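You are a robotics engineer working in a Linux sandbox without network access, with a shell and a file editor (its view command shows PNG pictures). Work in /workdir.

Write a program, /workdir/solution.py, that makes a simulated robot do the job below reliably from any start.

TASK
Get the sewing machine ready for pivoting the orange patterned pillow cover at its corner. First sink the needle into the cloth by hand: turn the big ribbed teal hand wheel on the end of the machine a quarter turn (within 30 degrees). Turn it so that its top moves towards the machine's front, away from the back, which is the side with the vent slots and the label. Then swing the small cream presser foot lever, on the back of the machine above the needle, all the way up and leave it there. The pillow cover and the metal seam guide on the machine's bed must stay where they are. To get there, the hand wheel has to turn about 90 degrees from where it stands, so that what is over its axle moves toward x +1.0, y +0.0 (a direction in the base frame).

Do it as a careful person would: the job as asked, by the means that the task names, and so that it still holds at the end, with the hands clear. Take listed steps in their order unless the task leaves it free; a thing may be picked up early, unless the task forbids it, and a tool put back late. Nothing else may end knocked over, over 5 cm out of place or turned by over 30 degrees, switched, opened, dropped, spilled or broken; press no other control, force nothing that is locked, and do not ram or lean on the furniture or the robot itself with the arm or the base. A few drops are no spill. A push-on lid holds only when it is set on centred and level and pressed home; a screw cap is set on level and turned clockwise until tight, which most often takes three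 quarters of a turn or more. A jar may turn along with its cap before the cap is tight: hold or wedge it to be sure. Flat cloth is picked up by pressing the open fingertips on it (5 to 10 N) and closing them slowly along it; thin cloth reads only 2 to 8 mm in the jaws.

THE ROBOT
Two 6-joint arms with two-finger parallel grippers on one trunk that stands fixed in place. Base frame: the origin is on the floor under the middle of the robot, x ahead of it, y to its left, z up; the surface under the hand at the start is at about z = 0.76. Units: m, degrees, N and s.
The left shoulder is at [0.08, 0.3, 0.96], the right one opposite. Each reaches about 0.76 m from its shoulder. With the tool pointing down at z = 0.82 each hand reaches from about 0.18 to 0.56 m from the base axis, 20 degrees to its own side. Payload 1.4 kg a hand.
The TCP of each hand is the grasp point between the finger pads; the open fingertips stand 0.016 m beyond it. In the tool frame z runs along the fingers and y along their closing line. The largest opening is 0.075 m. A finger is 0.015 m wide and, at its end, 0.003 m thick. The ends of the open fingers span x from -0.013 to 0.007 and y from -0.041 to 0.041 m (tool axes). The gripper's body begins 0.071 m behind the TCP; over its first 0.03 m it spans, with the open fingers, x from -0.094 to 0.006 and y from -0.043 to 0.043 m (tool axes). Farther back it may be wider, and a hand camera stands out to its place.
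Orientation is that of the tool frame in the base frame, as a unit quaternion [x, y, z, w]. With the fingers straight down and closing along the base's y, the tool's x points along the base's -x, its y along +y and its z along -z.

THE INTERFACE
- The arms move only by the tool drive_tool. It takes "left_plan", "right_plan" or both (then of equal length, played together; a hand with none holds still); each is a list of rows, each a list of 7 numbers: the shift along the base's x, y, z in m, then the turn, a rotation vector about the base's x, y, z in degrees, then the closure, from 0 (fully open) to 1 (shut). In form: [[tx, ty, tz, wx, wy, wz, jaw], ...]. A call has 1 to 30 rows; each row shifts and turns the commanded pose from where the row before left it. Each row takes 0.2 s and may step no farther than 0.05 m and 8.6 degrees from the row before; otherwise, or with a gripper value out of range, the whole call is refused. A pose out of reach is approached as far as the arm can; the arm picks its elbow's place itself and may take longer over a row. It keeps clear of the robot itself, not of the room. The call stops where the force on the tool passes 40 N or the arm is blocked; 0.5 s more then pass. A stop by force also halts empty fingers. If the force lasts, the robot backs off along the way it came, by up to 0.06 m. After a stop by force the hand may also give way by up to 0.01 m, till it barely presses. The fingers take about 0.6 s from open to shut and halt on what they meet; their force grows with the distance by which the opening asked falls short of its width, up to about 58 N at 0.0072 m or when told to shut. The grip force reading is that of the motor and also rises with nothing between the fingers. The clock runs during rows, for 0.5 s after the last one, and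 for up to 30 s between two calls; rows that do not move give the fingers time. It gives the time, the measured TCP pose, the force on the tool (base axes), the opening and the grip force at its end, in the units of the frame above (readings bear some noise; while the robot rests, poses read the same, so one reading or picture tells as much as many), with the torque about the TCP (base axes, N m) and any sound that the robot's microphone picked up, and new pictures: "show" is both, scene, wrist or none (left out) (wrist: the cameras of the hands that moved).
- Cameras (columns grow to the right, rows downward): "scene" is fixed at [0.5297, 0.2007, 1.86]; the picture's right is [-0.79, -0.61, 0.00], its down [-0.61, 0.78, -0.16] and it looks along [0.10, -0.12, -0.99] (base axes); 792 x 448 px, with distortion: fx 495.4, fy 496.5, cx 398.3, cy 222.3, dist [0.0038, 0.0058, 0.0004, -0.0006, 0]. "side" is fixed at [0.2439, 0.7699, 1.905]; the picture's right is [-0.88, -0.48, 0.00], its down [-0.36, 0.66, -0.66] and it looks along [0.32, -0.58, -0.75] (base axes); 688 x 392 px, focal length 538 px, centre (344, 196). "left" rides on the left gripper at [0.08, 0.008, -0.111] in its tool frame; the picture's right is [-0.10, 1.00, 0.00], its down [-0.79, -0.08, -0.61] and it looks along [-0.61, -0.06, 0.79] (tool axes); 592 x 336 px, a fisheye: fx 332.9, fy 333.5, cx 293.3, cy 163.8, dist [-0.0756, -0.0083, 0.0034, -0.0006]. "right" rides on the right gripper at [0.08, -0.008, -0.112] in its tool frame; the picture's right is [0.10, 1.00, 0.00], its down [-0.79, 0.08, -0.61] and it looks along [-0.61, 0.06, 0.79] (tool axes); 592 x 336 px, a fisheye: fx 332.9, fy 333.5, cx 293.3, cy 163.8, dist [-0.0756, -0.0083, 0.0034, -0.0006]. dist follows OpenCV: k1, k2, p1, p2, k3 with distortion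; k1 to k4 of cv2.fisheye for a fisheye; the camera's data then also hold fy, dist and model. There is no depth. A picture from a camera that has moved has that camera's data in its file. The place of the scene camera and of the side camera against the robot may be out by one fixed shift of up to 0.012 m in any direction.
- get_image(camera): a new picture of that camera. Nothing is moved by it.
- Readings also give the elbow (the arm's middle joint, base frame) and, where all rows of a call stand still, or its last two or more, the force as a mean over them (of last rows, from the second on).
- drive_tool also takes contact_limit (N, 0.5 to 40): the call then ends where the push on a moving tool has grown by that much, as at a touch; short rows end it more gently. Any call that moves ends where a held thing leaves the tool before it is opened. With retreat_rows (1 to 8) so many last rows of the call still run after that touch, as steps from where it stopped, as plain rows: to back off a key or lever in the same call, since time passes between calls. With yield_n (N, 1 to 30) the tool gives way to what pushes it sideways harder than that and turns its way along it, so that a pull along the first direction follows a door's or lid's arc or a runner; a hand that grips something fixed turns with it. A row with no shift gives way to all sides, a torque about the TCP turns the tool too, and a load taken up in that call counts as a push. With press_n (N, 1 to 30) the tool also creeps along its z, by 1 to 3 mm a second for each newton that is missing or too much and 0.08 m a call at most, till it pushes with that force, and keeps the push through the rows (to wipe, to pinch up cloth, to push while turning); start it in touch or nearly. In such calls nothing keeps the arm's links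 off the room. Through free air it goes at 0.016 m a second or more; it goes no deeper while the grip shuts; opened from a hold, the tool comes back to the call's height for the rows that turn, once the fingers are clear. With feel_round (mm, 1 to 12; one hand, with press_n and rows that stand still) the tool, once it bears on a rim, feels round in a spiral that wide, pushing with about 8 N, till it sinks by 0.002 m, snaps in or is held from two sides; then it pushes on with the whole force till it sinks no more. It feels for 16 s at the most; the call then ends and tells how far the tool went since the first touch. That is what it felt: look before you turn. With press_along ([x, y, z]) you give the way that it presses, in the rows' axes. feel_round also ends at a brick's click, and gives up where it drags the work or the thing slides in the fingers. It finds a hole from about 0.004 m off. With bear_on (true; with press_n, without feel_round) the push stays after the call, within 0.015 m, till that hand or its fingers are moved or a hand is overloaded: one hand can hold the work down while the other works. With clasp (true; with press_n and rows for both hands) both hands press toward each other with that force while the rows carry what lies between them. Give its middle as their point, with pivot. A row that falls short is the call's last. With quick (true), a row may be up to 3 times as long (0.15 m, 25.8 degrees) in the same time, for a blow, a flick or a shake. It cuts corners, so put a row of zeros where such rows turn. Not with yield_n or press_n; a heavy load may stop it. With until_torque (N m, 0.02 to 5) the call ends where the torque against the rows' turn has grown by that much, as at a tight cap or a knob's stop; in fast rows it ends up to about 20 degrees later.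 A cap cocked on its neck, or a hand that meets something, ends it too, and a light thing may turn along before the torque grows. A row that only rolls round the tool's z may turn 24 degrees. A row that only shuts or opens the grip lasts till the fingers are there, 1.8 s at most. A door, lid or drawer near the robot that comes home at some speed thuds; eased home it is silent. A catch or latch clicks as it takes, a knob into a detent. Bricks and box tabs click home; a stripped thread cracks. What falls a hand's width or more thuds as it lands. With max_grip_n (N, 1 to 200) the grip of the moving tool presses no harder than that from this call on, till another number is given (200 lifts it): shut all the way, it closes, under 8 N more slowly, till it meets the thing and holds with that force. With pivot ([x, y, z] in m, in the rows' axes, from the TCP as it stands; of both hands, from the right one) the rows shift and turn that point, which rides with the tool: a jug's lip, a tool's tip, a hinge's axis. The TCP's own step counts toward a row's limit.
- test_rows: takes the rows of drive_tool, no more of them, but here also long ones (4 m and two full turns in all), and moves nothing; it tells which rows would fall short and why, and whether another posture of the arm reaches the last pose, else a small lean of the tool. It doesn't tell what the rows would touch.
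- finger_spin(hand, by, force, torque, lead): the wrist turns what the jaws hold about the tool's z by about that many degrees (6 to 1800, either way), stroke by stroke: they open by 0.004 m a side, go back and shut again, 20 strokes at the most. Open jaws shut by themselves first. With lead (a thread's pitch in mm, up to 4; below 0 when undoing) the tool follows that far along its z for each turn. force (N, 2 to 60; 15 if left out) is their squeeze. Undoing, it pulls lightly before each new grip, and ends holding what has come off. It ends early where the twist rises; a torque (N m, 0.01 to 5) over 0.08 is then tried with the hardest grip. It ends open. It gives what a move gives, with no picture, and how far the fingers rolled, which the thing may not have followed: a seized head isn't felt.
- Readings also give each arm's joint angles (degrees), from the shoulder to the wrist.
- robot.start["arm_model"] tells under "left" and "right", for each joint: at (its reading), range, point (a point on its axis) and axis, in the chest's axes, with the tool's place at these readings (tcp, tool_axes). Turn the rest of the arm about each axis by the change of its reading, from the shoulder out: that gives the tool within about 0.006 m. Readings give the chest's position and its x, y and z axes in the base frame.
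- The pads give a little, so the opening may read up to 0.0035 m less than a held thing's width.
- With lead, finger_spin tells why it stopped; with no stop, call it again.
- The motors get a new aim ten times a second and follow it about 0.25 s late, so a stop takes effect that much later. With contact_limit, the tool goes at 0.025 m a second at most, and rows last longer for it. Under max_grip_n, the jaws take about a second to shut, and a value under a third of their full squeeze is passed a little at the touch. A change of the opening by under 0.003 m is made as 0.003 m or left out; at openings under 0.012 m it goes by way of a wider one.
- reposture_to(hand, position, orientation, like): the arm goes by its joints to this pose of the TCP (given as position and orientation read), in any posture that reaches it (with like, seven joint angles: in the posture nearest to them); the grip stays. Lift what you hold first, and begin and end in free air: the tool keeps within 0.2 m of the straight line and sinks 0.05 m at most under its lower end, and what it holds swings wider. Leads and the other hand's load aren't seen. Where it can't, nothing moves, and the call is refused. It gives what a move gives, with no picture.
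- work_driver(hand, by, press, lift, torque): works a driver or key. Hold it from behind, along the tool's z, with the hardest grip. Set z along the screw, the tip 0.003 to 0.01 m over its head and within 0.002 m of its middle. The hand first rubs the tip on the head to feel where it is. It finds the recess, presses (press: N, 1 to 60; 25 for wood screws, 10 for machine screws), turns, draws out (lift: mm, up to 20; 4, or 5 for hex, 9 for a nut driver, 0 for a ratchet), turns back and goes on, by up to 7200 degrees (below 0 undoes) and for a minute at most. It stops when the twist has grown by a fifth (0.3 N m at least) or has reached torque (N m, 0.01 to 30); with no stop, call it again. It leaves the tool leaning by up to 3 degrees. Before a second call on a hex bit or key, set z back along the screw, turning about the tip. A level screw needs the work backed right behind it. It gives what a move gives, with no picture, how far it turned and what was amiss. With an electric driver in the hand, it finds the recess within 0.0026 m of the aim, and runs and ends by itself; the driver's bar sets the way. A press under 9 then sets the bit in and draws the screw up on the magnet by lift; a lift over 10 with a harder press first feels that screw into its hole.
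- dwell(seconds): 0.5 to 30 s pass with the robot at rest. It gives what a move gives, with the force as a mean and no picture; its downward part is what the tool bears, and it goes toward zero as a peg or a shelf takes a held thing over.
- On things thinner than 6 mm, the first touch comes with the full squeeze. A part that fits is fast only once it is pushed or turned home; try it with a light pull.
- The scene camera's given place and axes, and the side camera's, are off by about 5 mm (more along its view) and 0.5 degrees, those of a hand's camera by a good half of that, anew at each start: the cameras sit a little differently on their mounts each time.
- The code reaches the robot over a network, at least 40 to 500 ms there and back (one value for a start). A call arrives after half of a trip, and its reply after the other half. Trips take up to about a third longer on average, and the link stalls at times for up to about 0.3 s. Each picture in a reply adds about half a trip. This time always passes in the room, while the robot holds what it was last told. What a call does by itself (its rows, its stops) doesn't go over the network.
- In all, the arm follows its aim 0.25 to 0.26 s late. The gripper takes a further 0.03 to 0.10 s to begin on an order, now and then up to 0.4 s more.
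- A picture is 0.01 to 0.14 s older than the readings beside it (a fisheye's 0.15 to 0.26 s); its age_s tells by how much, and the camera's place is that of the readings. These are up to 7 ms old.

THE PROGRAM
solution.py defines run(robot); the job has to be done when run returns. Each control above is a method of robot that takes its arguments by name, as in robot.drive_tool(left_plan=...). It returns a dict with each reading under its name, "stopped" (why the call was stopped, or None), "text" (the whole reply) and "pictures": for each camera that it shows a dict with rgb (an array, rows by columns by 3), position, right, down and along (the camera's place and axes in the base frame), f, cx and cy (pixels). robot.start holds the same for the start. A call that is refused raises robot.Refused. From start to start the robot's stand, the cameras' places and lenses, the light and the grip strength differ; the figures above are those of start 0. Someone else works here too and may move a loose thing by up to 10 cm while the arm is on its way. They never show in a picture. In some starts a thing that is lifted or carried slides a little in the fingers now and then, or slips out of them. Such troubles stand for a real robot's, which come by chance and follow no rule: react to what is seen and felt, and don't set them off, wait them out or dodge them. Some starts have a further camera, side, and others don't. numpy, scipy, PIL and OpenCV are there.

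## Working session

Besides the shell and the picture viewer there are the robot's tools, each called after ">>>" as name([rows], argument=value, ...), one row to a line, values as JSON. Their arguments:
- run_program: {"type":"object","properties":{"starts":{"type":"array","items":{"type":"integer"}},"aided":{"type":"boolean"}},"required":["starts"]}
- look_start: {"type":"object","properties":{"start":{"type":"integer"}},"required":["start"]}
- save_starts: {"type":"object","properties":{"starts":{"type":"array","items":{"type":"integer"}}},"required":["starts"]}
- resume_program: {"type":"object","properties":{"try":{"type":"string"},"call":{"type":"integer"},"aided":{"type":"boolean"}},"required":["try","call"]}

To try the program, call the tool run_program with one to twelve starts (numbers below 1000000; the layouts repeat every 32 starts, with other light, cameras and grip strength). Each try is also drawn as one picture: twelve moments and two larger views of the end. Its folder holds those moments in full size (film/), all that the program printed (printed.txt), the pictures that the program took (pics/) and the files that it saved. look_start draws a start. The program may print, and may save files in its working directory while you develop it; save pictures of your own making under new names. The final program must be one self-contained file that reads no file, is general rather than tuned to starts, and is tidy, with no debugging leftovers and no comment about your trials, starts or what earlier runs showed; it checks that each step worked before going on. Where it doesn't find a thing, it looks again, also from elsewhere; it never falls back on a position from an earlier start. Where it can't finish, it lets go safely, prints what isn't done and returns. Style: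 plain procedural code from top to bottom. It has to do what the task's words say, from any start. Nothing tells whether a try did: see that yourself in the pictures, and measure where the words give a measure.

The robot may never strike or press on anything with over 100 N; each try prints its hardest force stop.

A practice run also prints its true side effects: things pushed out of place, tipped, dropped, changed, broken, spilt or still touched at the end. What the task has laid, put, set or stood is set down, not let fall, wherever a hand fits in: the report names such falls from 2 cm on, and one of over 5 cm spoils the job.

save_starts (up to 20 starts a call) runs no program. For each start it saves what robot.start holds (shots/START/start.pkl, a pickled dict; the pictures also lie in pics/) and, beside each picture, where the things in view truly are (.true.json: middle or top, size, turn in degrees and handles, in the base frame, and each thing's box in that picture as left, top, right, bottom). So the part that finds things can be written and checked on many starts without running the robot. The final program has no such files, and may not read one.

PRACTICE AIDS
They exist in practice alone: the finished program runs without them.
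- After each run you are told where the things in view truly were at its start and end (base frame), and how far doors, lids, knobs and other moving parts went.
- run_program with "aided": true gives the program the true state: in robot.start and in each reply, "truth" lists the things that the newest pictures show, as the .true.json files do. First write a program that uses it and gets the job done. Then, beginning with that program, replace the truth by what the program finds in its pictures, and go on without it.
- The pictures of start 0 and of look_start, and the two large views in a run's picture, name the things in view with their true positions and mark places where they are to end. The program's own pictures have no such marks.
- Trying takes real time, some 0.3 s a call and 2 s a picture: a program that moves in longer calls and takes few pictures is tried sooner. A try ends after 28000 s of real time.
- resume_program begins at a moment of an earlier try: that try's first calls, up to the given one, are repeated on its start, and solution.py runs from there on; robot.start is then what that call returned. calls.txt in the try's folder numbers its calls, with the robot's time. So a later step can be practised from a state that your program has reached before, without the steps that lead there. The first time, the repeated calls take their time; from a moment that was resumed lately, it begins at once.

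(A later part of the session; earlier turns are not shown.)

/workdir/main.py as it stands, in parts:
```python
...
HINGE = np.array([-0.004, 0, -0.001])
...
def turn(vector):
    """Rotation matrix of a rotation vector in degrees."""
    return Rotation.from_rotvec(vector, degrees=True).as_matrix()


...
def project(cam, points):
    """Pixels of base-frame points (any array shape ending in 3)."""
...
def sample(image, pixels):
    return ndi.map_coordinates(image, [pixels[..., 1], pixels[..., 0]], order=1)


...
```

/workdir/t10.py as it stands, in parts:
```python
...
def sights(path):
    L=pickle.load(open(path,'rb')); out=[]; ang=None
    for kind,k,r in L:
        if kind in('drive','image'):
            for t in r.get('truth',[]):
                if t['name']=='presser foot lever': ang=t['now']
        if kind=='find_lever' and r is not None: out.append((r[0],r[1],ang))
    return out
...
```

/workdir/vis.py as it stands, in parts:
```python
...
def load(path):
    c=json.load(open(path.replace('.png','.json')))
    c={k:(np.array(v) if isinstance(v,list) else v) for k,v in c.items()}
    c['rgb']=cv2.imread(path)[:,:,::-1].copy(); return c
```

>>> run_program(starts=[1,2,3], aided=true)

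```text
start 1: the program ran to its end; ended at 119 s after 76 calls; force stops 0; side effects: none; picture: runs/007_start1/film.png
truly, at the start (base frame, m): hand wheel middle [0.692, 0.16, 1.006], turned to 0.0 degrees (shut 0.0, open 360.0); presser foot lever middle [0.631, -0.16, 0.957], turned to -0.0 degrees (shut 0.0, open 70.0); pillow front panel middle [0.605, -0.239, 0.792], its own corners [[0.705, -0.363, 0.761], [0.717, -0.138, 0.843], [0.54, -0.092, 0.767], [0.606, -0.254, 0.766]], 71% lying open; magnetic seam guide middle [0.692, -0.126, 0.846], turned 90.0 degrees; practice square middle [0.45, 0.34, 0.76], its own corners [[0.515, 0.275, 0.76], [0.515, 0.405, 0.76], [0.385, 0.405, 0.76], [0.385, 0.275, 0.76]], 100% lying open; thread spool middle [0.254, 0.31, 0.802], turned 90.0 degrees; thread spool middle [0.254, 0.258, 0.802], turned 90.0 degrees; sewing machine cord middle [0.519, -0.256, 0.772]; thread spool middle [0.254, 0.362, 0.802], turned 90.0 degrees; thread spool middle [0.254, 0.206, 0.802], turned 90.0 degrees; thread spool middle [0.254, 0.414, 0.802], turned 90.0 degrees; thread rack middle [0.23, 0.31, 0.788], turned 90.0 degrees; thread spool middle [0.206, 0.31, 0.802], turned 90.0 degrees; thread spool middle [0.206, 0.258, 0.802], turned 90.0 degrees; thread spool middle [0.206, 0.362, 0.802], turned 90.0 degrees; thread spool middle [0.206, 0.206, 0.802], turned 90.0 degrees
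truly, at the end (base frame, m): hand wheel middle [0.692, 0.16, 1.006], turned to 88.8 degrees (shut 0.0, open 360.0); presser foot lever middle [0.627, -0.16, 0.995], turned to 68.9 degrees (shut 0.0, open 70.0); pillow front panel middle [0.604, -0.239, 0.792], its own corners [[0.705, -0.363, 0.761], [0.717, -0.138, 0.843], [0.54, -0.092, 0.767], [0.606, -0.254, 0.766]], 71% lying open; magnetic seam guide middle [0.692, -0.126, 0.846], turned 90.0 degrees; sewing machine cord middle [0.519, -0.256, 0.772]; pillow back panel middle [0.606, -0.239, 0.792], its own corners [[0.707, -0.363, 0.76], [0.717, -0.138, 0.841], [0.541, -0.092, 0.767], [0.609, -0.254, 0.767]], 71% lying open; presser foot middle [0.689, -0.149, 0.875], slid to 0.0059 (shut -0.002, open 0.006); needle bar middle [0.699, -0.148, 0.877], slid to -0.0179 (shut -0.018, open 0.013); carrying handle middle [0.665, -0.065, 1.06], turned to -0.0 degrees (shut 0.0, open 90.0); practice square middle [0.45, 0.34, 0.76], its own corners [[0.515, 0.275, 0.76], [0.515, 0.405, 0.76], [0.385, 0.405, 0.76], [0.385, 0.275, 0.76]], 100% lying open; winder spindle middle [0.708, 0.096, 1.062], turned to -0.0 degrees (shut 0.0, open 360.0); power switch middle [0.709, 0.15, 0.865], turned to 12.0 degrees (shut -12.0, open 12.0); bobbin middle [0.665, 0.278, 0.769], turned -150.0 degrees; empty bobbin middle [0.665, 0.308, 0.769], turned -110.0 degrees; sewing machine middle [0.718, -0.039, 0.931], turned 90.0 degrees; bobbin middle [0.665, 0.338, 0.769], turned -70.0 degrees
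truly, parts that move: hand wheel turns from 0 (shut) to 360 (open) degrees: 0 at the start, 0 to 88.8 on the way, 88.8 at the end; presser foot lever turns from 0 (shut) to 70 (open) degrees: -0 at the start, -0 to 70 on the way, 68.9 at the end; winder spindle turns from 0 (shut) to 360 (open) degrees: -0 at the start, -0 to -0 on the way, -0 at the end; power switch turns from -12 (shut) to 12 (open) degrees: 12 at the start, 12 to 12 on the way, 12 at the end; stitch pattern dial turns from -60 (shut) to 60 (open) degrees: -60 at the start, -60 to -60 on the way, -60 at the end; stitch length dial turns from -90 (shut) to 90 (open) degrees: -30 at the start, -30 to -30 on the way, -30 at the end; carrying handle turns from 0 (shut) to 90 (open) degrees: -0 at the start, -0 to -0 on the way, -0 at the end; presser foot slides from -2 (shut) to 6 (open) mm: -0.9 at the start, -0.9 to 6 on the way, 5.9 at the end

start 2: the program ran to its end; ended at 90 s after 73 calls; force stops 0; side effects: none; picture: runs/007_start2/film.png
truly, at the start (base frame, m): hand wheel middle [0.742, 0.16, 1.006], turned to 0.0 degrees (shut 0.0, open 360.0); presser foot lever middle [0.681, -0.16, 0.957], turned to -0.0 degrees (shut 0.0, open 70.0); pillow front panel middle [0.655, -0.239, 0.792], its own corners [[0.755, -0.363, 0.761], [0.767, -0.138, 0.843], [0.59, -0.092, 0.767], [0.656, -0.254, 0.766]], 71% lying open; magnetic seam guide middle [0.742, -0.126, 0.846], turned 90.0 degrees; thread spool middle [0.304, 0.31, 0.802], turned 90.0 degrees; thread spool middle [0.304, 0.258, 0.802], turned 90.0 degrees; thread spool middle [0.304, 0.362, 0.802], turned 90.0 degrees; thread spool middle [0.304, 0.206, 0.802], turned 90.0 degrees; thread spool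 middle [0.256, 0.31, 0.802], turned 90.0 degrees; thread rack middle [0.28, 0.31, 0.788], turned 90.0 degrees; practice square middle [0.5, 0.34, 0.76], its own corners [[0.565, 0.275, 0.76], [0.565, 0.405, 0.76], [0.435, 0.405, 0.76], [0.435, 0.275, 0.76]], 100% lying open; thread spool middle [0.304, 0.414, 0.802], turned 90.0 degrees; thread spool middle [0.256, 0.258, 0.802], turned 90.0 degrees; thread spool middle [0.256, 0.362, 0.802], turned 90.0 degrees; thread spool middle [0.256, 0.206, 0.802], turned 90.0 degrees; thread spool middle [0.256, 0.414, 0.802], turned 90.0 degrees
truly, at the end (base frame, m): hand wheel middle [0.742, 0.16, 1.006], turned to 89.3 degrees (shut 0.0, open 360.0); presser foot lever middle [0.677, -0.16, 0.995], turned to 69.0 degrees (shut 0.0, open 70.0); pillow front panel middle [0.654, -0.239, 0.792], its own corners [[0.755, -0.363, 0.761], [0.767, -0.138, 0.843], [0.59, -0.092, 0.767], [0.656, -0.254, 0.766]], 71% lying open; magnetic seam guide middle [0.742, -0.126, 0.846], turned 90.0 degrees; sewing machine cord middle [0.569, -0.256, 0.772]; presser foot middle [0.739, -0.149, 0.875], slid to 0.0059 (shut -0.002, open 0.006); needle bar middle [0.749, -0.148, 0.877], slid to -0.0179 (shut -0.018, open 0.013); carrying handle middle [0.715, -0.065, 1.06], turned to -0.0 degrees (shut 0.0, open 90.0); practice square middle [0.5, 0.34, 0.76], its own corners [[0.565, 0.275, 0.76], [0.565, 0.405, 0.76], [0.435, 0.405, 0.76], [0.435, 0.275, 0.76]], 100% lying open; thread tension dial middle [0.799, -0.195, 1.008], turned to 0.0 degrees (shut -80.0, open 80.0); winder spindle middle [0.758, 0.096, 1.062], turned to -0.0 degrees (shut 0.0, open 360.0); sewing machine middle [0.768, -0.039, 0.931], turned 90.0 degrees; power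 switch middle [0.759, 0.15, 0.865], turned to 12.0 degrees (shut -12.0, open 12.0); bobbin middle [0.715, 0.278, 0.769], turned -150.0 degrees; empty bobbin middle [0.715, 0.308, 0.769], turned -110.0 degrees; bobbin middle [0.715, 0.338, 0.769], turned -70.0 degrees
truly, parts that move: hand wheel turns from 0 (shut) to 360 (open) degrees: 0 at the start, -0.1 to 89.3 on the way, 89.3 at the end; presser foot lever turns from 0 (shut) to 70 (open) degrees: -0 at the start, -0 to 70 on the way, 69 at the end; winder spindle turns from 0 (shut) to 360 (open) degrees: -0 at the start, -0 to -0 on the way, -0 at the end; power switch turns from -12 (shut) to 12 (open) degrees: 12 at the start, 12 to 12 on the way, 12 at the end; stitch pattern dial turns from -60 (shut) to 60 (open) degrees: -60 at the start, -60 to -60 on the way, -60 at the end; stitch length dial turns from -90 (shut) to 90 (open) degrees: -30 at the start, -30 to -30 on the way, -30 at the end; carrying handle turns from 0 (shut) to 90 (open) degrees: -0 at the start, -0 to -0 on the way, -0 at the end; presser foot slides from -2 (shut) to 6 (open) mm: -0.9 at the start, -0.9 to 6 on the way, 5.9 at the end

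start 3: the program ran to its end; ended at 101 s after 98 calls; force stops 0; side effects: none; picture: runs/007_start3/film.png
truly, at the start (base frame, m): hand wheel middle [0.742, 0.21, 1.006], turned to 0.0 degrees (shut 0.0, open 360.0); presser foot lever middle [0.681, -0.11, 0.957], turned to -0.0 degrees (shut 0.0, open 70.0); pillow front panel middle [0.655, -0.189, 0.792], its own corners [[0.755, -0.313, 0.761], [0.767, -0.088, 0.843], [0.59, -0.042, 0.767], [0.656, -0.204, 0.766]], 71% lying open; magnetic seam guide middle [0.742, -0.076, 0.846], turned 90.0 degrees; thread spool middle [0.304, 0.308, 0.802], turned 90.0 degrees; thread spool middle [0.304, 0.256, 0.802], turned 90.0 degrees; thread spool middle [0.304, 0.36, 0.802], turned 90.0 degrees; thread spool middle [0.256, 0.308, 0.802], turned 90.0 degrees; thread spool middle [0.256, 0.256, 0.802], turned 90.0 degrees; thread spool middle [0.304, 0.412, 0.802], turned 90.0 degrees; thread spool middle [0.256, 0.36, 0.802], turned 90.0 degrees; thread rack middle [0.28, 0.36, 0.788], turned 90.0 degrees; practice square middle [0.5, 0.39, 0.76], its own corners [[0.565, 0.325, 0.76], [0.565, 0.455, 0.76], [0.435, 0.455, 0.76], [0.435, 0.325, 0.76]], 100% lying open; thread spool middle [0.256, 0.412, 0.802], turned 90.0 degrees; thread spool middle [0.304, 0.464, 0.802], turned 90.0 degrees; sewing machine cord middle [0.569, -0.206, 0.772]
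truly, at the end (base frame, m): hand wheel middle [0.742, 0.21, 1.006], turned to 87.1 degrees (shut 0.0, open 360.0); presser foot lever middle [0.677, -0.11, 0.995], turned to 68.9 degrees (shut 0.0, open 70.0); pillow front panel middle [0.654, -0.189, 0.792], its own corners [[0.755, -0.313, 0.761], [0.767, -0.088, 0.843], [0.59, -0.042, 0.767], [0.656, -0.204, 0.766]], 71% lying open; magnetic seam guide middle [0.742, -0.076, 0.846], turned 90.0 degrees; sewing machine cord middle [0.569, -0.206, 0.772]; pillow back panel middle [0.656, -0.189, 0.792], its own corners [[0.757, -0.313, 0.76], [0.767, -0.088, 0.841], [0.591, -0.042, 0.767], [0.659, -0.204, 0.767]], 71% lying open; presser foot middle [0.739, -0.099, 0.875], slid to 0.0059 (shut -0.002, open 0.006); carrying handle middle [0.715, -0.015, 1.06], turned to -0.0 degrees (shut 0.0, open 90.0); needle bar middle [0.749, -0.098, 0.877], slid to -0.0178 (shut -0.018, open 0.013); practice square middle [0.5, 0.39, 0.76], its own corners [[0.565, 0.325, 0.76], [0.565, 0.455, 0.76], [0.435, 0.455, 0.76], [0.435, 0.325, 0.76]], 100% lying open; power switch middle [0.759, 0.2, 0.865], turned to 12.0 degrees (shut -12.0, open 12.0); winder spindle middle [0.758, 0.146, 1.062], turned to -0.0 degrees (shut 0.0, open 360.0); bobbin middle [0.715, 0.328, 0.769], turned -150.0 degrees; empty bobbin middle [0.715, 0.358, 0.769], turned -110.0 degrees; bobbin middle [0.715, 0.388, 0.769], turned -70.0 degrees; bobbin tray middle [0.73, 0.37, 0.766], turned 90.0 degrees
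truly, parts that move: hand wheel turns from 0 (shut) to 360 (open) degrees: 0 at the start, 0 to 87.1 on the way, 87.1 at the end; presser foot lever turns from 0 (shut) to 70 (open) degrees: -0 at the start, -0 to 70 on the way, 68.9 at the end; winder spindle turns from 0 (shut) to 360 (open) degrees: -0 at the start, -0 to -0 on the way, -0 at the end; power switch turns from -12 (shut) to 12 (open) degrees: 12 at the start, 12 to 12 on the way, 12 at the end; stitch pattern dial turns from -60 (shut) to 60 (open) degrees: -60 at the start, -60 to -60 on the way, -60 at the end; carrying handle turns from 0 (shut) to 90 (open) degrees: -0 at the start, -0 to -0 on the way, -0 at the end; stitch length dial turns from -90 (shut) to 90 (open) degrees: -30 at the start, -30 to -30 on the way, -30 at the end; presser foot slides from -2 (shut) to 6 (open) mm: -0.9 at the start, -0.9 to 6 on the way, 5.9 at the end
```

```bash
cd /workdir && cat > brief.py <<'E'
import re,sys
for f in sys.argv[1:]:
    print('==',f)
    for l in open(f+'/printed.txt'):
        l=l.rstrip()
        if not l.strip() or 'note_fing' in l or ' image ' in l or 'lever_angle' in l: continue
        l=re.sub(r' t [\d.]+','',l); l=re.sub(r' Ty \S+','',l); l=re.sub(r' +',' ',l).replace('[0. 0. 0.] ','').replace('w 0.0749 ','').replace('[ ','[')
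        if ' l d ' in l: l=re.sub(r' lever=\S+','',l)
        if ' r d ' in l: l=re.sub(r' wheel=\S+','',l); l=re.sub(r' w 0.0 \S+','',l)
        print(l[:170])
E
python brief.py runs/007_start1 runs/007_start3
```

```text
== runs/007_start1
1 l d [20. -100. 90.] j 0.0 p [416.2 203.2 978.1] F [-8.0, 2.1, -3.0] w 0.0751 0.1 wheel=0.0
 > find_machine [0.696 0.156 1.006]
4 l d [158.4 73.4 40.7] [57. -94. -90.] j 0.0 p [573.2 276.5 1014.7] F [-5.1, -0.9, 2.1] w 0.0751 0.0 wheel=0.0
5 l d [120. -30. -10.] [4. -17. -15.] j 0.0 p [693. 245.9 1011.8] F [-8.7, -1.7, 3.8] w 0.0751 0.0 wheel=0.0
 > find_wheel (array([685.9, 171.8, 1008.5]), 0.0)
7 l d [-7.1 -44.1 -3.3] j 0.0 p [687.9 202.5 1001.2] F [5.0, 0.1, -1.9] w 0.0751 0.0 wheel=0.0
8 l d [-2. -0.7 7.3] j 0.0 p [685.7 201.5 1000.5] F [5.7, 1.6, -3.7] w 0.0751 0.1 wheel=0.0
9 l d [0.2 0.3 8. ] j 0.0 p [686.4 201.4 1009.7] F [3.1, 0.0, -2.5] w 0.0751 0.0 wheel=0.0
10 l d [-0.5 0.4 -1.2] j 0.0 p [686.3 201.6 1009.2] F [3.3, 1.1, -2.2] w 0.0751 0.1 wheel=0.0
 > find_wheel (array([686. , 170.1, 1011. ]), 0.0)
12 l d [-0.3 -1.5 1.8] j 0.0 p [685.9 201.1 1010.1] F [4.0, 0.6, -3.5] w 0.0751 0.0 wheel=0.0
13 l d [0.1 -1. 0.9] j 0.0 p [685.7 200.7 1012.1] F [0.7, 1.1, -1.5] w 0.0751 0.1 wheel=0.0
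14 l d [0.3 -0.6 -1.1] j 0.0 p [685.8 199.8 1012. ] F [0.1, 0.6, -1.4] w 0.0751 0.1 wheel=0.0
15 l d [0.2 0.3 -1. ] j 0.0 p [685.8 200. 1012. ] F [2.9, 0.4, -2.0] w 0.0751 0.1 wheel=0.0
 > find_wheel (array([686.2, 169.7, 1011. ]), 0.0)
17 l d [0.4 -10.3 -1. ] j 0.0 p [685.5 189.9 1012. ] F [-3.1, 1.8, -0.1] w 0.0751 0.1 wheel=0.0
18 l d [0.7 -7.2 -1. ] j 0.0 p [685. 182.6 1011.7] F [-2.2, 0.9, -0.8] w 0.0751 0.0 wheel=0.0
19 l d [1.2 -12.9 -0.7] j 0.0 p [686.7 170.9 1013.6] F [-7.6, 0.7, 1.9] w 0.0751 0.1 wheel=-0.0
20 l d [-0.5 -1.2 -2.6] j 0.0 p [686.8 170.2 1014. ] F [-4.0, 1.4, 1.7] w 0.0751 0.0 wheel=-0.0
21 l d [-0.6 -0.5 -3. ] j 0.0 p [686.9 168.9 1012.7] F [-1.5, 1.0, 0.9] w 0.0751 0.1 wheel=-0.0
22 l d [-0.7 0.8 -1.7] j 0.0 p [686.5 169. 1012.7] F [-2.0, 0.7, 2.9] w 0.0751 0.0 wheel=-0.0
23 l d j 1.0 p [686.8 169.5 1011. ] F [-0.8, -0.1, 1.2] w 0.0696 33.8 wheel=0.4
24 l d [-0.4 2. 3.6] [-0. 50. -0.] j 1.0 p [690.1 170.9 1012.3] F [1.4, -0.9, 0.4] w 0.0696 33.6 wheel=48.8
25 l d [3.3 1.4 1.3] [-0. -1. 1.] j 1.0 p [690.3 170.3 1012.6] F [2.8, -1.4, 0.5] w 0.0696 33.4 wheel=48.8
26 l d j 0.0 p [690.3 170.9 1012. ] F [1.6, -0.9, 0.4] w 0.0751 0.0 wheel=48.8
27 l d [0. 33.8 0. ] j 0.0 p [692.1 205.2 1011.3] F [2.4, -0.1, -0.4] w 0.0751 0.1 wheel=48.8
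28 l d [-5.9 -5.5 -0.3] [0. -49. -0.] j 0.0 p [683.4 202.6 1014.6] F [-8.6, -0.2, 4.6] w 0.0751 0.1 wheel=48.8
29 l d [2.8 -2.9 -3.6] j 0.0 p [685.8 199.8 1011.1] F [-4.6, 0.3, 1.8] w 0.0751 0.1 wheel=48.8
 > find_wheel (array([686. , 168.8, 1010.4]), 49.0)
31 l d [0.2 -11. -0.7] j 0.0 p [685.2 187.2 1012.4] F [-5.6, 0.4, 2.5] w 0.0751 0.0 wheel=48.8
32 l d [0.8 1.6 -2. ] j 0.0 p [686.3 188.1 1010.1] F [-5.3, 0.4, 2.4] w 0.0751 0.0 wheel=48.8
33 l d [-0.3 -6.3 0.3] j 0.0 p [685.9 183.5 1010.2] F [-4.9, 1.2, 1.1] w 0.0751 0.1 wheel=48.8
34 l d [0.1 -14.7 0.2] j 0.0 p [685.4 167.8 1009.8] F [0.8, 0.0, -0.4] w 0.0751 0.0 wheel=48.8
35 l d j 1.0 p [685.4 168.2 1010.1] F [-3.7, 0.6, 1.7] w 0.0696 35.2 wheel=48.7
36 l d [-2.4 2.2 3.9] [0. 41. 0.] j 1.0 p [688.4 169.5 1012.9] F [0.0, -0.1, -0.2] w 0.0696 34.9 wheel=88.7
37 l d [3. 1.3 2.8] [-0. -2. -0.] j 1.0 p [688.6 170. 1012.6] F [0.8, -0.1, 0.1] w 0.0696 36.1 wheel=88.7
38 l d j 0.0 p [688.4 170. 1012.5] F [0.6, -0.7, -0.5] w 0.0751 0.1 wheel=88.7
39 l d [0. 33.8 0. ] j 0.0 p [690.2 203.4 1011.5] F [3.7, -1.1, -1.4] w 0.0751 0.0 wheel=88.7
40 l d [-4.2 -4.6 -1.1] [0. -39. 0.] j 0.0 p [683.3 201.3 1013.8] F [-5.6, 0.6, 2.6] w 0.0751 0.0 wheel=88.7
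41 l d [2.7 -2.5 -3.4] j 0.0 p [685.4 198.3 1011.4] F [-5.5, 0.2, 2.1] w 0.0751 0.0 wheel=88.7
42 l d [0.6 0.5 -1. ] j 0.0 p [685.5 198.1 1010.8] F [-5.5, 0.5, 2.8] w 0.0751 0.1 wheel=88.7
 > find_wheel (array([685.8, 168.7, 1010.3]), 88.0)
44 l d [-1.7 52. 2.9] j 0.0 p [684.7 249.3 1014.3] F [-2.6, -1.0, 2.2] w 0.0751 0.1 wheel=88.7
45 l d [-189.8 27.3 5.7] [-3. 22. 15.] j 0.0 p [497.6 274.7 1017.1] F [4.7, -0.6, -3.0] w 0.0751 0.1 wheel=88.8
The hand wheel is turned by 88 degrees.
46 r d [20. 100. 90.] j 0.0 p [414.6 -203. 975.8] F [-9.4, -2.7, -3.7] w 0.0751 0.0 lever=-0.0
 > find_machine [0.696 0.156 1.006]
49 r d [68.5 8.5 -4.5] [-69. -69. 69.] j 1.0 p [485.7 -192. 973.9] F [2.0, 2.8, -0.3] lever=-0.0
50 r d [69.3 13. -43.9] j 1.0 p [553.1 -180.9 930.7] F [-4.8, -1.7, 4.4] lever=-0.0
 > find_lever (array([665.9, -159. , 976.3]), np.float64(-4.0))
52 r d [2.8 6.9 -4.4] j 1.0 p [556.8 -176.1 925.4] F [-2.0, -1.8, 2.1] lever=-0.0
 > find_lever (array([666. , -154.7, 975.2]), np.float64(-3.0))
54 r d [31.2 19.4 -0.2] j 1.0 p [588. -156.1 927. ] F [-4.2, -2.7, 3.6] lever=-0.0
55 r d [35. -0.6 -1.8] j 1.0 p [621.5 -154.4 926.5] F [-4.9, -1.8, 2.6] lever=-0.0
56 r d [1.5 -2.3 -1.3] j 1.0 p [623. -155.9 924.4] F [-3.7, -1.3, 1.2] lever=-0.0
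57 r d [-0. -0.6 10. ] [-0. 0. 0.] j 1.0 p [623.1 -156.4 919.6] F [1.9, 1.0, -3.0] lever=-0.0
58 r d [-0.1 -0.2 10. ] [0. -1. 0.] j 1.0 p [624.6 -156.3 932.8] F [2.3, 2.4, -2.2] lever=-0.0
59 r d [-1.1 -0.3 10. ] [0. -0. -0.] j 1.0 p [623.7 -156.9 938.6] F [3.1, 2.2, -4.4] lever=0.0
60 r d [-2.8 0.1 10. ] [0. -0. -0.] j 1.0 p [620.8 -156.5 942.1] F [2.0, 1.6, -0.2] lever=4.9
61 r d [-2.2 -0.2 10. ] [1. -1. -0.] j 1.0 p [618.7 -157.7 946.8] F [6.4, 3.9, -7.1] lever=10.0
62 r d [-2.3 0.7 10. ] [0. -1. -0.] j 1.0 p [616.5 -155.7 949.4] F [4.0, 1.6, -5.2] lever=13.6
63 r d [-1.5 -0.7 10. ] [0. -1. -0.] j 1.0 p [614.6 -156.4 952.9] F [3.6, 1.8, -6.0] lever=18.9
64 r d [-0.7 -0.2 10. ] [0. -1. -0.] j 1.0 p [612.9 -157.2 957. ] F [3.1, 2.4, -6.4] lever=24.5
65 r d [-0.2 0.3 10. ] [0. -1. 0.] j 1.0 p [612. -157.6 960.3] F [-2.5, 0.4, -4.6] lever=29.1
66 r d [0.3 0.6 10. ] [0. -1. 0.] j 1.0 p [610.8 -157.2 965.6] F [0.1, 2.8, -6.9] lever=36.6
67 r d [1.1 0.3 10. ] [0. -1. 0.] j 1.0 p [613.1 -157.1 989.6] F [-2.7, 0.4, -6.3] lever=70.0
68 r d [3.5 0.3 10. ] [-1. 1. 0.] j 1.0 p [613.4 -157.4 990.2] F [-1.9, 1.6, -8.5] lever=70.0
69 r d [3.3 0.5 10. ] [0. -0. 0.] j 1.0 p [616. -157.1 989.9] F [-6.4, -0.8, -7.4] lever=70.0
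70 r d [-6.1 0.2 -78.3] [-2. 7. -1.] j 1.0 p [616.2 -154.8 977.5] F [-2.8, -1.4, 3.2] lever=68.9
71 r d [-50. 0. 0.] j 1.0 p [569. -156.3 965.4] F [4.9, 1.2, -2.8] lever=68.9
72 r d [-13. -13.4 -40.2] j 1.0 p [553.8 -168.7 935.3] F [0.1, 0.3, 3.6] lever=68.9
73 r d [2.2 -1. -10.1] j 1.0 p [553.4 -171. 920.2] F [-3.4, -1.3, 3.5] lever=68.9
74 r d [2.6 1.3 5. ] j 1.0 p [555.5 -170. 921.9] F [-2.5, -1.0, -0.8] lever=68.9
 > find_lever (array([666.8, -161.7, 978.1]), np.float64(68.0))
76 r d [-91. -21.3 43.6] j 1.0 p [468.9 -190.5 964.2] F [3.8, 1.2, -3.4] lever=68.9
The presser foot lever stands at 68 of 70 degrees.
== runs/007_start3
1 l d [20. -100. 90.] j 0.0 p [416.3 199.2 976.8] F [-8.2, 2.2, -4.3] 0.0 wheel=0.0
 > find_machine [0.744 0.21 1.006]
4 l d [205.6 132.7 41.1] [57. -94. -89.] j 0.0 p [622.5 327.6 1018.6] F [-6.0, -2.1, 3.7] 0.1 wheel=0.0
5 l d [120. -30. -10.] [4. -17. -15.] j 0.0 p [741.4 302.8 1016.1] F [-12.0, -1.2, 3.3] 0.0 wheel=0.0
 > find_wheel (array([728.5, 217.3, 1014. ]), 358.0)
7 l d [-12.9 -55.5 -2.1] j 0.0 p [733.8 244.7 990.4] F [7.4, 0.1, -3.1] 0.0 wheel=0.0
8 l d [-5.3 2.6 23.6] j 0.0 p [726.5 245.5 1023.2] F [6.8, 2.1, -3.0] 0.1 wheel=0.0
9 l d [2. 1.8 -9.2] j 0.0 p [726.5 246.2 1022.1] F [-6.3, -0.1, 2.2] 0.1 wheel=0.0
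10 l d [2. 1.1 -8.1] j 0.0 p [728.8 246.7 1013.9] F [-8.3, -1.6, 2.7] 0.1 wheel=0.0
 > find_wheel (array([728.8, 221.1, 1017. ]), 358.0)
12 l d [0. 4.4 3.1] j 0.0 p [729.5 252. 1016.4] F [-5.6, -0.1, 1.9] 0.1 wheel=0.0
13 l d [-0.7 -0.9 0.6] j 0.0 p [729.5 251.9 1016.7] F [0.3, -0.1, 0.1] 0.1 wheel=0.0
14 l d [-0.7 -0.8 0.3] j 0.0 p [729.5 251.7 1016.7] F [2.7, 0.4, -0.1] 0.1 wheel=0.0
 > find_wheel (array([729.1, 221. , 1017.1]), 358.0)
16 l d [-0.4 -10.7 0.4] j 0.0 p [729.4 244.7 1014.9] F [-3.9, 0.4, 1.2] 0.1 wheel=0.0
17 l d [-0.3 -3.7 2.2] j 0.0 p [728.4 239.4 1010.6] F [4.9, 1.2, -1.4] 0.1 wheel=0.0
18 l d [0.7 1.6 6.5] j 0.0 p [728.9 239.7 1013. ] F [3.2, 0.3, -4.0] 0.1 wheel=0.0
19 l d [0.2 1.3 4.1] j 0.0 p [729. 240.7 1018. ] F [4.1, 0.7, -2.4] 0.0 wheel=0.0
20 l d [0.1 -6.7 -0.9] j 0.0 p [729.3 236.4 1018.3] F [-0.8, 0.1, -1.7] 0.0 wheel=0.0
21 l d [-0.2 -2.4 -1.2] j 0.0 p [729.1 234.5 1018. ] F [0.7, 0.6, -1.0] 0.0 wheel=0.0
22 l d [-0. -13.5 -0.9] j 0.0 p [728.9 219.2 1018.3] F [6.6, 0.6, -2.9] 0.0 wheel=0.0
23 l d [0.2 1.8 -1.2] j 0.0 p [728.9 219.1 1017.9] F [0.1, -0.1, 0.3] 0.2 wheel=0.0
24 l d [0.2 1.9 -0.8] j 0.0 p [729.1 221.1 1017.9] F [-0.4, -0.7, -0.8] 0.0 wheel=0.0
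25 l d j 1.0 p [728.8 220.6 1018.5] F [7.4, 0.0, 0.2] w 0.0698 30.1 wheel=0.0
26 l d [0.2 -1.1 -3.5] [-0. 50. -0.] j 1.0 p [736.8 221.5 1019.5] F [-1.2, -3.1, -0.1] w 0.0698 29.7 wheel=47.0
27 l d [8. 0.9 1. ] [1. -2. 2.] j 1.0 p [737.1 220.8 1019.4] F [-5.7, 0.0, -0.6] w 0.0698 30.7 wheel=47.0
28 l d j 0.0 p [737.1 220.4 1019.5] F [-1.0, 0.1, -0.5] 0.1 wheel=47.0
29 l d [0. 35.6 0. ] j 0.0 p [736.3 254.5 1025.3] F [0.3, -0.3, -0.5] 0.1 wheel=47.0
30 l d [-7.2 -3.5 -8.2] [-0. -48. -2.] j 0.0 p [729.3 251.8 1015.1] F [-7.3, -0.7, 2.8] 0.1 wheel=47.0
31 l d [-0.2 -0.8 2. ] j 0.0 p [729.2 251.6 1015.1] F [-9.0, -0.7, 2.1] 0.0 wheel=47.0
32 l d [-0.1 -0.6 2. ] j 0.0 p [728.9 250.7 1015.6] F [-5.4, -1.5, 1.1] 0.0 wheel=47.0
33 l d [0.2 0.3 1.5] j 0.0 p [729. 251.1 1015.7] F [-4.8, -1.0, 0.9] 0.1 wheel=47.0
34 l d [0.1 -0.1 1.4] j 0.0 p [729.2 251.2 1015.6] F [-2.4, -0.5, -1.2] 0.1 wheel=47.0
35 l d [-0.1 -0.2 1.5] j 0.0 p [729.9 251.3 1015.5] F [-2.3, -1.1, 0.0] 0.0 wheel=47.0
36 l d [-0.8 -0.3 1.6] j 0.0 p [729.7 249.5 1016.2] F [4.2, 1.0, -4.0] 0.1 wheel=47.0
37 l d [-0.6 1.5 0.9] j 0.0 p [729.8 252.2 1015.7] F [5.9, -0.1, -2.2] 0.1 wheel=47.0
 > find_wheel (array([729. , 221.1, 1018.1]), 45.0)
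39 l d [-0.8 -1.1 2.4] j 0.0 p [728.9 250.8 1016.8] F [9.6, 1.4, -4.6] 0.0 wheel=47.0
40 l d [0.1 0.3 1.3] j 0.0 p [729.2 251.6 1016.2] F [5.2, 0.0, -3.0] 0.0 wheel=47.0
41 l d [-0.2 -0.5 1.9] j 0.0 p [728.8 251.2 1019.6] F [7.2, 0.8, -3.3] 0.0 wheel=47.0
42 l d [0.2 -0.1 -1.5] j 0.0 p [728.9 251.5 1019.1] F [3.8, 0.0, -2.1] 0.2 wheel=47.0
43 l d [0.1 -0.4 -1. ] j 0.0 p [728.8 251. 1019.1] F [5.4, 1.2, -2.6] 0.0 wheel=47.0
44 l d [0.2 0.1 -1. ] j 0.0 p [729.1 251.2 1019.2] F [3.0, 0.4, -1.6] 0.0 wheel=47.1
45 l d [-0.1 -0.1 -1.1] j 0.0 p [729.1 251.2 1019.2] F [2.5, 0.0, -1.1] 0.1 wheel=47.1
46 l d [-0.1 -0.1 -1.1] j 0.0 p [729.1 251.3 1019.2] F [4.3, 0.7, -1.8] 0.1 wheel=47.1
 > find_wheel (array([729.3, 220.3, 1017.8]), 45.0)
48 l d [0.2 -11. -1.4] j 0.0 p [728.6 243.8 1015.9] F [-0.2, 0.9, -0.7] 0.0 wheel=47.1
49 l d [0.7 -3.5 1.9] j 0.0 p [728.4 239.1 1016.4] F [5.0, 0.4, -2.4] 0.0 wheel=47.1
50 l d [0.9 1.2 1.4] j 0.0 p [729. 239.4 1015.5] F [-5.1, 0.7, 0.3] 0.0 wheel=47.1
51 l d [0.3 0.9 2.3] j 0.0 p [729.3 239.5 1015.2] F [-0.8, 0.3, -1.9] 0.0 wheel=47.1
52 l d [0. 0.8 2.6] j 0.0 p [729.9 239.6 1015.5] F [0.6, 0.8, -1.6] 0.0 wheel=47.1
53 l d [-0.6 0.7 2.3] j 0.0 p [730. 239.5 1019.1] F [6.1, 0.8, -4.7] 0.0 wheel=47.1
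54 l d [-0.7 -6.2 -1.3] j 0.0 p [729.7 236.6 1021. ] F [6.4, 1.1, -2.6] 0.0 wheel=47.1
55 l d [-0.4 -3.3 -3.2] j 0.0 p [729.2 233. 1017.3] F [2.9, -0.4, -0.5] 0.1 wheel=47.1
56 l d [0.1 -12.7 0.5] j 0.0 p [728.6 219.5 1018.2] F [6.5, 1.4, -3.3] 0.1 wheel=47.1
57 l d j 1.0 p [728.5 219.7 1018.6] F [3.3, -0.5, -0.1] w 0.0696 30.3 wheel=47.1
58 l d [0.7 1.3 -8.2] [0. 43. 0.] j 1.0 p [735.5 222.3 1019.9] F [1.9, -2.5, 0.0] w 0.0696 29.9 wheel=86.8
59 l d [7. 2.6 1.3] [1. -2. 2.] j 1.0 p [735.9 221.8 1019.4] F [-7.9, -0.5, -0.1] w 0.0696 29.6 wheel=86.9
60 l d j 0.0 p [735.5 221. 1020.1] F [-5.2, -0.1, -0.9] 0.1 wheel=87.0
61 l d [0. 34.3 0. ] j 0.0 p [735.2 254.5 1024.3] F [-4.3, -0.8, -0.8] 0.0 wheel=87.0
62 l d [-5.9 -4.2 -6.5] [-0. -41. -2.] j 0.0 p [730.1 251.1 1020. ] F [-11.4, -2.8, 4.8] 0.1 wheel=87.0
63 l d [-0.8 -0.8 -2.2] j 0.0 p [729.7 250.6 1020.3] F [-1.5, 0.0, 1.2] 0.0 wheel=87.0
64 l d [-0.4 -0.3 -2.5] j 0.0 p [729.8 250.6 1017.3] F [-1.8, -0.9, 1.0] 0.2 wheel=87.0
 > find_wheel (array([729.1, 221.2, 1016.7]), 84.0)
66 l d [0.6 49.9 8. ] j 0.0 p [729.1 300.2 1022.8] F [2.8, -0.3, -0.6] 0.0 wheel=87.0
67 l d [-185.1 28.8 -0.7] [-3. 22. 15.] j 0.0 p [547.4 328.2 1017.2] F [6.6, 0.6, -4.6] 0.1 wheel=87.0
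The hand wheel is turned by 86 degrees.
68 r d [20. 100. 90.] j 0.0 p [411.7 -199.2 974.8] F [-10.2, -4.2, -4.9] 0.0 lever=-0.0
 > find_machine [0.744 0.21 1.006]
71 r d [118.9 57.6 -4.1] [-69. -70. 69.] j 1.0 p [532. -139. 975.2] F [0.5, 1.0, 2.7] lever=-0.0
72 r d [71. 14. -45.2] j 1.0 p [601. -125.7 929.4] F [-4.3, -2.2, 3.4] lever=-0.0
 > find_lever (array([720.9, -107.7, 968.7]), np.float64(-4.0))
74 r d [9.9 3. -10.7] j 1.0 p [610.4 -122.5 918.8] F [-3.9, -1.9, 2.2] lever=-0.0
 > find_lever (array([717.2, -108. , 971.5]), np.float64(-4.0))
76 r d [28.8 12.5 2.7] j 1.0 p [639.4 -109.5 923. ] F [-6.1, -2.8, 1.9] lever=-0.0
77 r d [34.8 -0.5 -1.5] j 1.0 p [673.4 -110.7 921.1] F [-0.7, -0.6, -0.1] lever=-0.0
78 r d [0.5 0.5 10. ] [-0. 0. 0.] j 1.0 p [674.8 -110. 918.4] F [-1.8, -0.9, -0.7] lever=-0.0
79 r d [-0.4 -0. 10. ] [0. -0. -0.] j 1.0 p [675.2 -109.8 926.6] F [2.4, 2.0, -3.9] lever=-0.0
80 r d [-0.7 -0.2 10. ] [0. -1. -0.] j 1.0 p [675.6 -109.8 932.9] F [4.1, 2.3, -4.2] lever=0.1
81 r d [-2.4 -0.2 10. ] [0. -0. 0.] j 1.0 p [673.6 -110.2 935.4] F [4.1, 2.7, -2.7] lever=3.7
82 r d [-2.2 0.1 10. ] [1. -1. -0.] j 1.0 p [671.2 -110.4 939.1] F [-0.3, 0.7, -1.9] lever=8.5
83 r d [-1.9 0.3 10. ] [1. -1. -0.] j 1.0 p [670.2 -109.2 941.7] F [8.3, 3.4, -8.3] lever=10.0
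84 r d [-2.1 -0.6 10. ] [0. -1. -0.] j 1.0 p [668.5 -109.9 943.3] F [4.4, 2.3, -5.1] lever=13.1
85 r d [-1.3 -0.1 10. ] [0. -1. -0.] j 1.0 p [667.2 -110.2 945.8] F [4.4, 2.5, -5.3] lever=17.3
86 r d [-1.2 0.1 10. ] [1. -1. 0.] j 1.0 p [664.6 -110. 951. ] F [2.8, 2.0, -7.1] lever=24.5
87 r d [-0.2 -0. 10. ] [0. -1. 0.] j 1.0 p [663.6 -110.4 954.4] F [2.1, 1.8, -6.8] lever=29.5
88 r d [0.1 0.3 10. ] [0. -1. 0.] j 1.0 p [663.8 -110.1 983.1] F [-2.4, 0.5, -4.5] lever=70.0
89 r d [3.8 0.1 10. ] [-1. 2. 0.] j 1.0 p [664.3 -110.3 983.8] F [-4.0, 0.1, -6.5] lever=70.0
90 r d [3.5 0.2 10. ] [0. -0. 0.] j 1.0 p [667.2 -109.5 984.2] F [-4.6, 1.3, -9.1] lever=70.0
91 r d [-5.7 1. -81.2] [-3. 7. -1.] j 1.0 p [667.1 -108.6 974.2] F [-3.7, -2.3, 2.2] lever=68.9
92 r d [-50. 0. 0.] j 1.0 p [621.4 -108. 957.4] F [5.4, 2.2, -2.7] lever=68.9
93 r d [-14.2 -15. -35.9] j 1.0 p [603.7 -121.4 937.1] F [0.7, 1.0, 2.1] lever=68.9
94 r d [3.5 -1.6 -15.6] j 1.0 p [604.3 -125.6 913. ] F [-3.8, -1.0, 1.9] lever=68.9
95 r d [2.9 2.6 8.5] j 1.0 p [606.2 -124.5 914.4] F [-2.2, -1.0, -1.5] lever=68.9
96 r d [1. 1.5 7.1] j 1.0 p [607.6 -122.5 919.7] F [-0.4, -1.4, -2.4] lever=68.9
 > find_lever (array([718.2, -109.8, 972.5]), np.float64(66.0))
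98 r d [-92.1 -17.8 34. ] j 1.0 p [520.8 -137.5 960.2] F [3.8, 1.7, -4.5] lever=68.9
The presser foot lever stands at 66 of 70 degrees.
```

```bash
cd /workdir && cat > t12.py <<'E'
import pickle,glob,numpy as np,cv2
import main
from main import *
from t10 import sights
from scipy.optimize import minimize
def data():
    S=sights('runs/005_start0/log.pkl')+sights('runs/006_start0/log.pkl')
    for f in sorted(glob.glob('runs/*/log.pkl')):
        if int(f[5:8])<7: continue
        ang=None
        for kind,k,r in pickle.load(open(f,'rb')):
            if kind in('drive','image'):
                for t in r.get('truth',[]):
                    if t['name']=='presser foot lever': ang=t['now']
            if kind=='lever_angle' and ang is not None: S.append((k[0],k[1],ang))
    return S
def outline(cam,slot,angle,p):
    Rm=turn(angle*Y); hinge=slot+HINGE
    paddle=hinge+Rm@np.array([p[0],0,p[1]])/1000; end=hinge+Rm@np.array([-30,0,p[2]])/1000
    across=np.cross(end-hinge,end-cam['position']); across*=p[3]/1000/np.linalg.norm(across)
    rod=hinge+np.array([[.33],[.8]])*(end-hinge)
    corners=(np.indices((2,2,2)).reshape(3,-1).T-.5)*np.array(p[4:7])/1000@Rm.T
    hull=cv2.convexHull(project(cam,paddle+corners).astype(np.float32))[:,0]
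    return np.concatenate([project(cam,[rod+across,rod-across]),np.stack([hull,np.roll(hull,1,0)],1)])
def score(slopes,ends,eps=0.01):
    along=ends[:,1]-ends[:,0]
    pixels=ends[:,0]+np.linspace(.1,.9,12)[:,None,None]*along
    du,dv=(sample(s,pixels) for s in slopes)
    c=(du*along[:,1]-dv*along[:,0])/(np.hypot(du,dv)+eps)
    return np.abs(c.mean(0)).sum()/np.linalg.norm(along,axis=1).sum()
if __name__=='__main__':
    S=data(); print(len(S))
    SL=[np.gradient(cv2.GaussianBlur(np.log(c['rgb'].mean(2)+10),(0,0),1.2))[::-1] for c,_,_ in S]
    f=lambda p:-np.mean([score(sl,outline(c,s,a,p),0.05 if a<30 else 0.02)*(1 if a<30 else 2) for (c,s,a),sl in zip(S,SL)])
    p0=np.array([-34,-29,-25.6,2.8,13,19,4.])
    r=minimize(f,p0,method='Powell',options=dict(xtol=.05,ftol=1e-3),bounds=[(v-4,v+4) if v<0 or v>5 else (2,6) for v in p0]); print(r.x.round(1),f(p0),r.fun)
    A=np.arange(-10,81.)
    for (c,s,a),sl in zip(S,SL):
        out=[]
        for p in(p0,r.x):
            sc=np.array([score(sl,outline(c,s,t,p)) for t in A]); b=A[sc.argmax()]
            out+= [b,sc.max().round(2),sc[np.abs(A-b)>12].max().round(2)]
        print(a,*out)
E
python t12.py
```

```text
14
[-34.  -28.3 -27.3   3.2  11.9  17.8   2.8] -0.725416520303976 -0.7701741264632792
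-0.0 -4.0 0.88 0.6 -4.0 0.89 0.64
-0.0 -3.0 0.88 0.58 -4.0 0.84 0.57
-0.0 -5.0 0.86 0.5 -5.0 0.83 0.53
8.1 5.0 0.86 0.34 5.0 0.77 0.39
68.9 72.0 0.75 0.58 72.0 0.75 0.59
-0.0 -4.0 0.87 0.59 -4.0 0.86 0.59
-0.0 -3.0 0.88 0.59 -4.0 0.86 0.59
68.9 68.0 0.7 0.6 68.0 0.7 0.64
-0.0 -3.0 0.88 0.58 -4.0 0.9 0.63
-0.0 -3.0 0.88 0.6 -4.0 0.87 0.6
69.0 68.0 0.72 0.63 68.0 0.72 0.6
-0.0 -4.0 0.87 0.61 -4.0 0.87 0.61
-0.0 -5.0 0.88 0.55 -5.0 0.87 0.59
68.9 66.0 0.69 0.61 68.0 0.72 0.63
```

```bash
cd /workdir && cat > t13.py <<'E'
from t12 import *
import matplotlib; matplotlib.use('Agg')
E
python t13.py 2>&1 | tail -1; cat > t13.py <<'E'
from t12 import *
S=data(); A=np.arange(-10,81.)
def prep(c,sig): return np.gradient(cv2.GaussianBlur(c['rgb'].mean(2),(0,0),sig)/np.percentile(c['rgb'].mean(2),80))[::-1]
def sc2(slopes,ends,c0,off):
    along=ends[:,1]-ends[:,0]; L=np.linalg.norm(along,axis=1); n=along[:,::-1]*[1,-1]/L[:,None]
    px=ends[:,0]+np.linspace(.15,.85,10)[:,None,None]*along+np.array([-off,0,off])[:,None,None,None]*n
    g=np.abs(np.median(sample(slopes[0],px)*n[:,0]+sample(slopes[1],px)*n[:,1],axis=1))
    e=(g[1]-(g[0]+g[2])/2)/(g.max(0)+c0)
    return (e*L).sum()/L.sum()
for p in ([-34,-29,-25.6,2.8,13,19,4.],[-34,-29,-26.5,3,12,19,5.],[-34,-29,-27,3,13,20,5.]):
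  for sig,c0,off in((1.0,.005,3),(1.3,.005,4),(1.0,.01,4)):
    rows=[]
    for c,s,a in S:
        sl=prep(c,sig); sc=np.array([sc2(sl,outline(c,s,t,p),c0,off) for t in A]); b=A[sc.argmax()]
        rows.append((a,b-a,sc.max(),sc[np.abs(A-b)>10].max()))
    r=np.array(rows); lo=r[:,0]<30
    print(p,sig,c0,off,'low err',r[lo,1].round(0),'best',r[lo,2].min().round(2),'2nd',r[lo,3].max().round(2),'| up err',r[~lo,1].round(0),r[~lo,2].round(2),r[~lo,3].round(2))
E
python t13.py
```

```text
ModuleNotFoundError: No module named 'matplotlib'
[-34, -29, -25.6, 2.8, 13, 19, 4.0] 1.0 0.005 3 low err [ 1. -3. -5. -2. -4. -3. -3. -4. -4. -5.] best 0.42 2nd 0.43 | up err [ 3. -1. -1. -2.] [0.76 0.59 0.51 0.57] [0.31 0.3  0.24 0.25]
[-34, -29, -25.6, 2.8, 13, 19, 4.0] 1.3 0.005 4 low err [ 0. -4. -5. -2.  1. -4.  1. -3. -4. -6.] best 0.46 2nd 0.31 | up err [ 2. -1. -1. -2.] [0.79 0.68 0.58 0.64] [0.34 0.26 0.17 0.24]
[-34, -29, -25.6, 2.8, 13, 19, 4.0] 1.0 0.01 4 low err [ 0. -4. -5. -2. -4. -4. -3. -3. -4. -6.] best 0.43 2nd 0.3 | up err [ 3. -1. -1. -2.] [0.76 0.65 0.54 0.61] [0.32 0.26 0.15 0.25]
[-34, -29, -26.5, 3, 12, 19, 5.0] 1.0 0.005 3 low err [-1. -1. -3. -2.  0. -1. -1. -3. -1. -2.] best 0.45 2nd 0.38 | up err [ 2. -1. -1. -2.] [0.76 0.67 0.61 0.59] [0.28 0.24 0.29 0.21]
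[-34, -29, -26.5, 3, 12, 19, 5.0] 1.3 0.005 4 low err [ 0. -1. -3. -2. -1. -1. -1. -1. -1. -2.] best 0.54 2nd 0.3 | up err [ 3. -2. -1. -2.] [0.78 0.71 0.59 0.62] [0.32 0.26 0.17 0.2 ]
[-34, -29, -26.5, 3, 12, 19, 5.0] 1.0 0.01 4 low err [ 0. -1. -3. -2. -1. -1. -1. -1. -1. -2.] best 0.56 2nd 0.29 | up err [ 3. -2. -1. -1.] [0.75 0.64 0.54 0.57] [0.31 0.27 0.17 0.22]
[-34, -29, -27, 3, 13, 20, 5.0] 1.0 0.005 3 low err [-1. -1. -3. -2. -1. -1. -1.  0. -1. -2.] best 0.42 2nd 0.33 | up err [ 3. -1.  0. -1.] [0.63 0.55 0.54 0.47] [0.3  0.32 0.22 0.21]
[-34, -29, -27, 3, 13, 20, 5.0] 1.3 0.005 4 low err [ 0. -1. -3. -2. -1. -1. -1. -1. -1. -2.] best 0.54 2nd 0.3 | up err [ 3. -1. -1. -1.] [0.71 0.61 0.58 0.55] [0.26 0.32 0.2  0.22]
[-34, -29, -27, 3, 13, 20, 5.0] 1.0 0.01 4 low err [-1. -1. -3. -2. -1. -1. -1. -1. -1. -2.] best 0.56 2nd 0.25 | up err [ 3. -1. -1. -1.] [0.69 0.58 0.56 0.56] [0.26 0.3  0.19 0.22]
```

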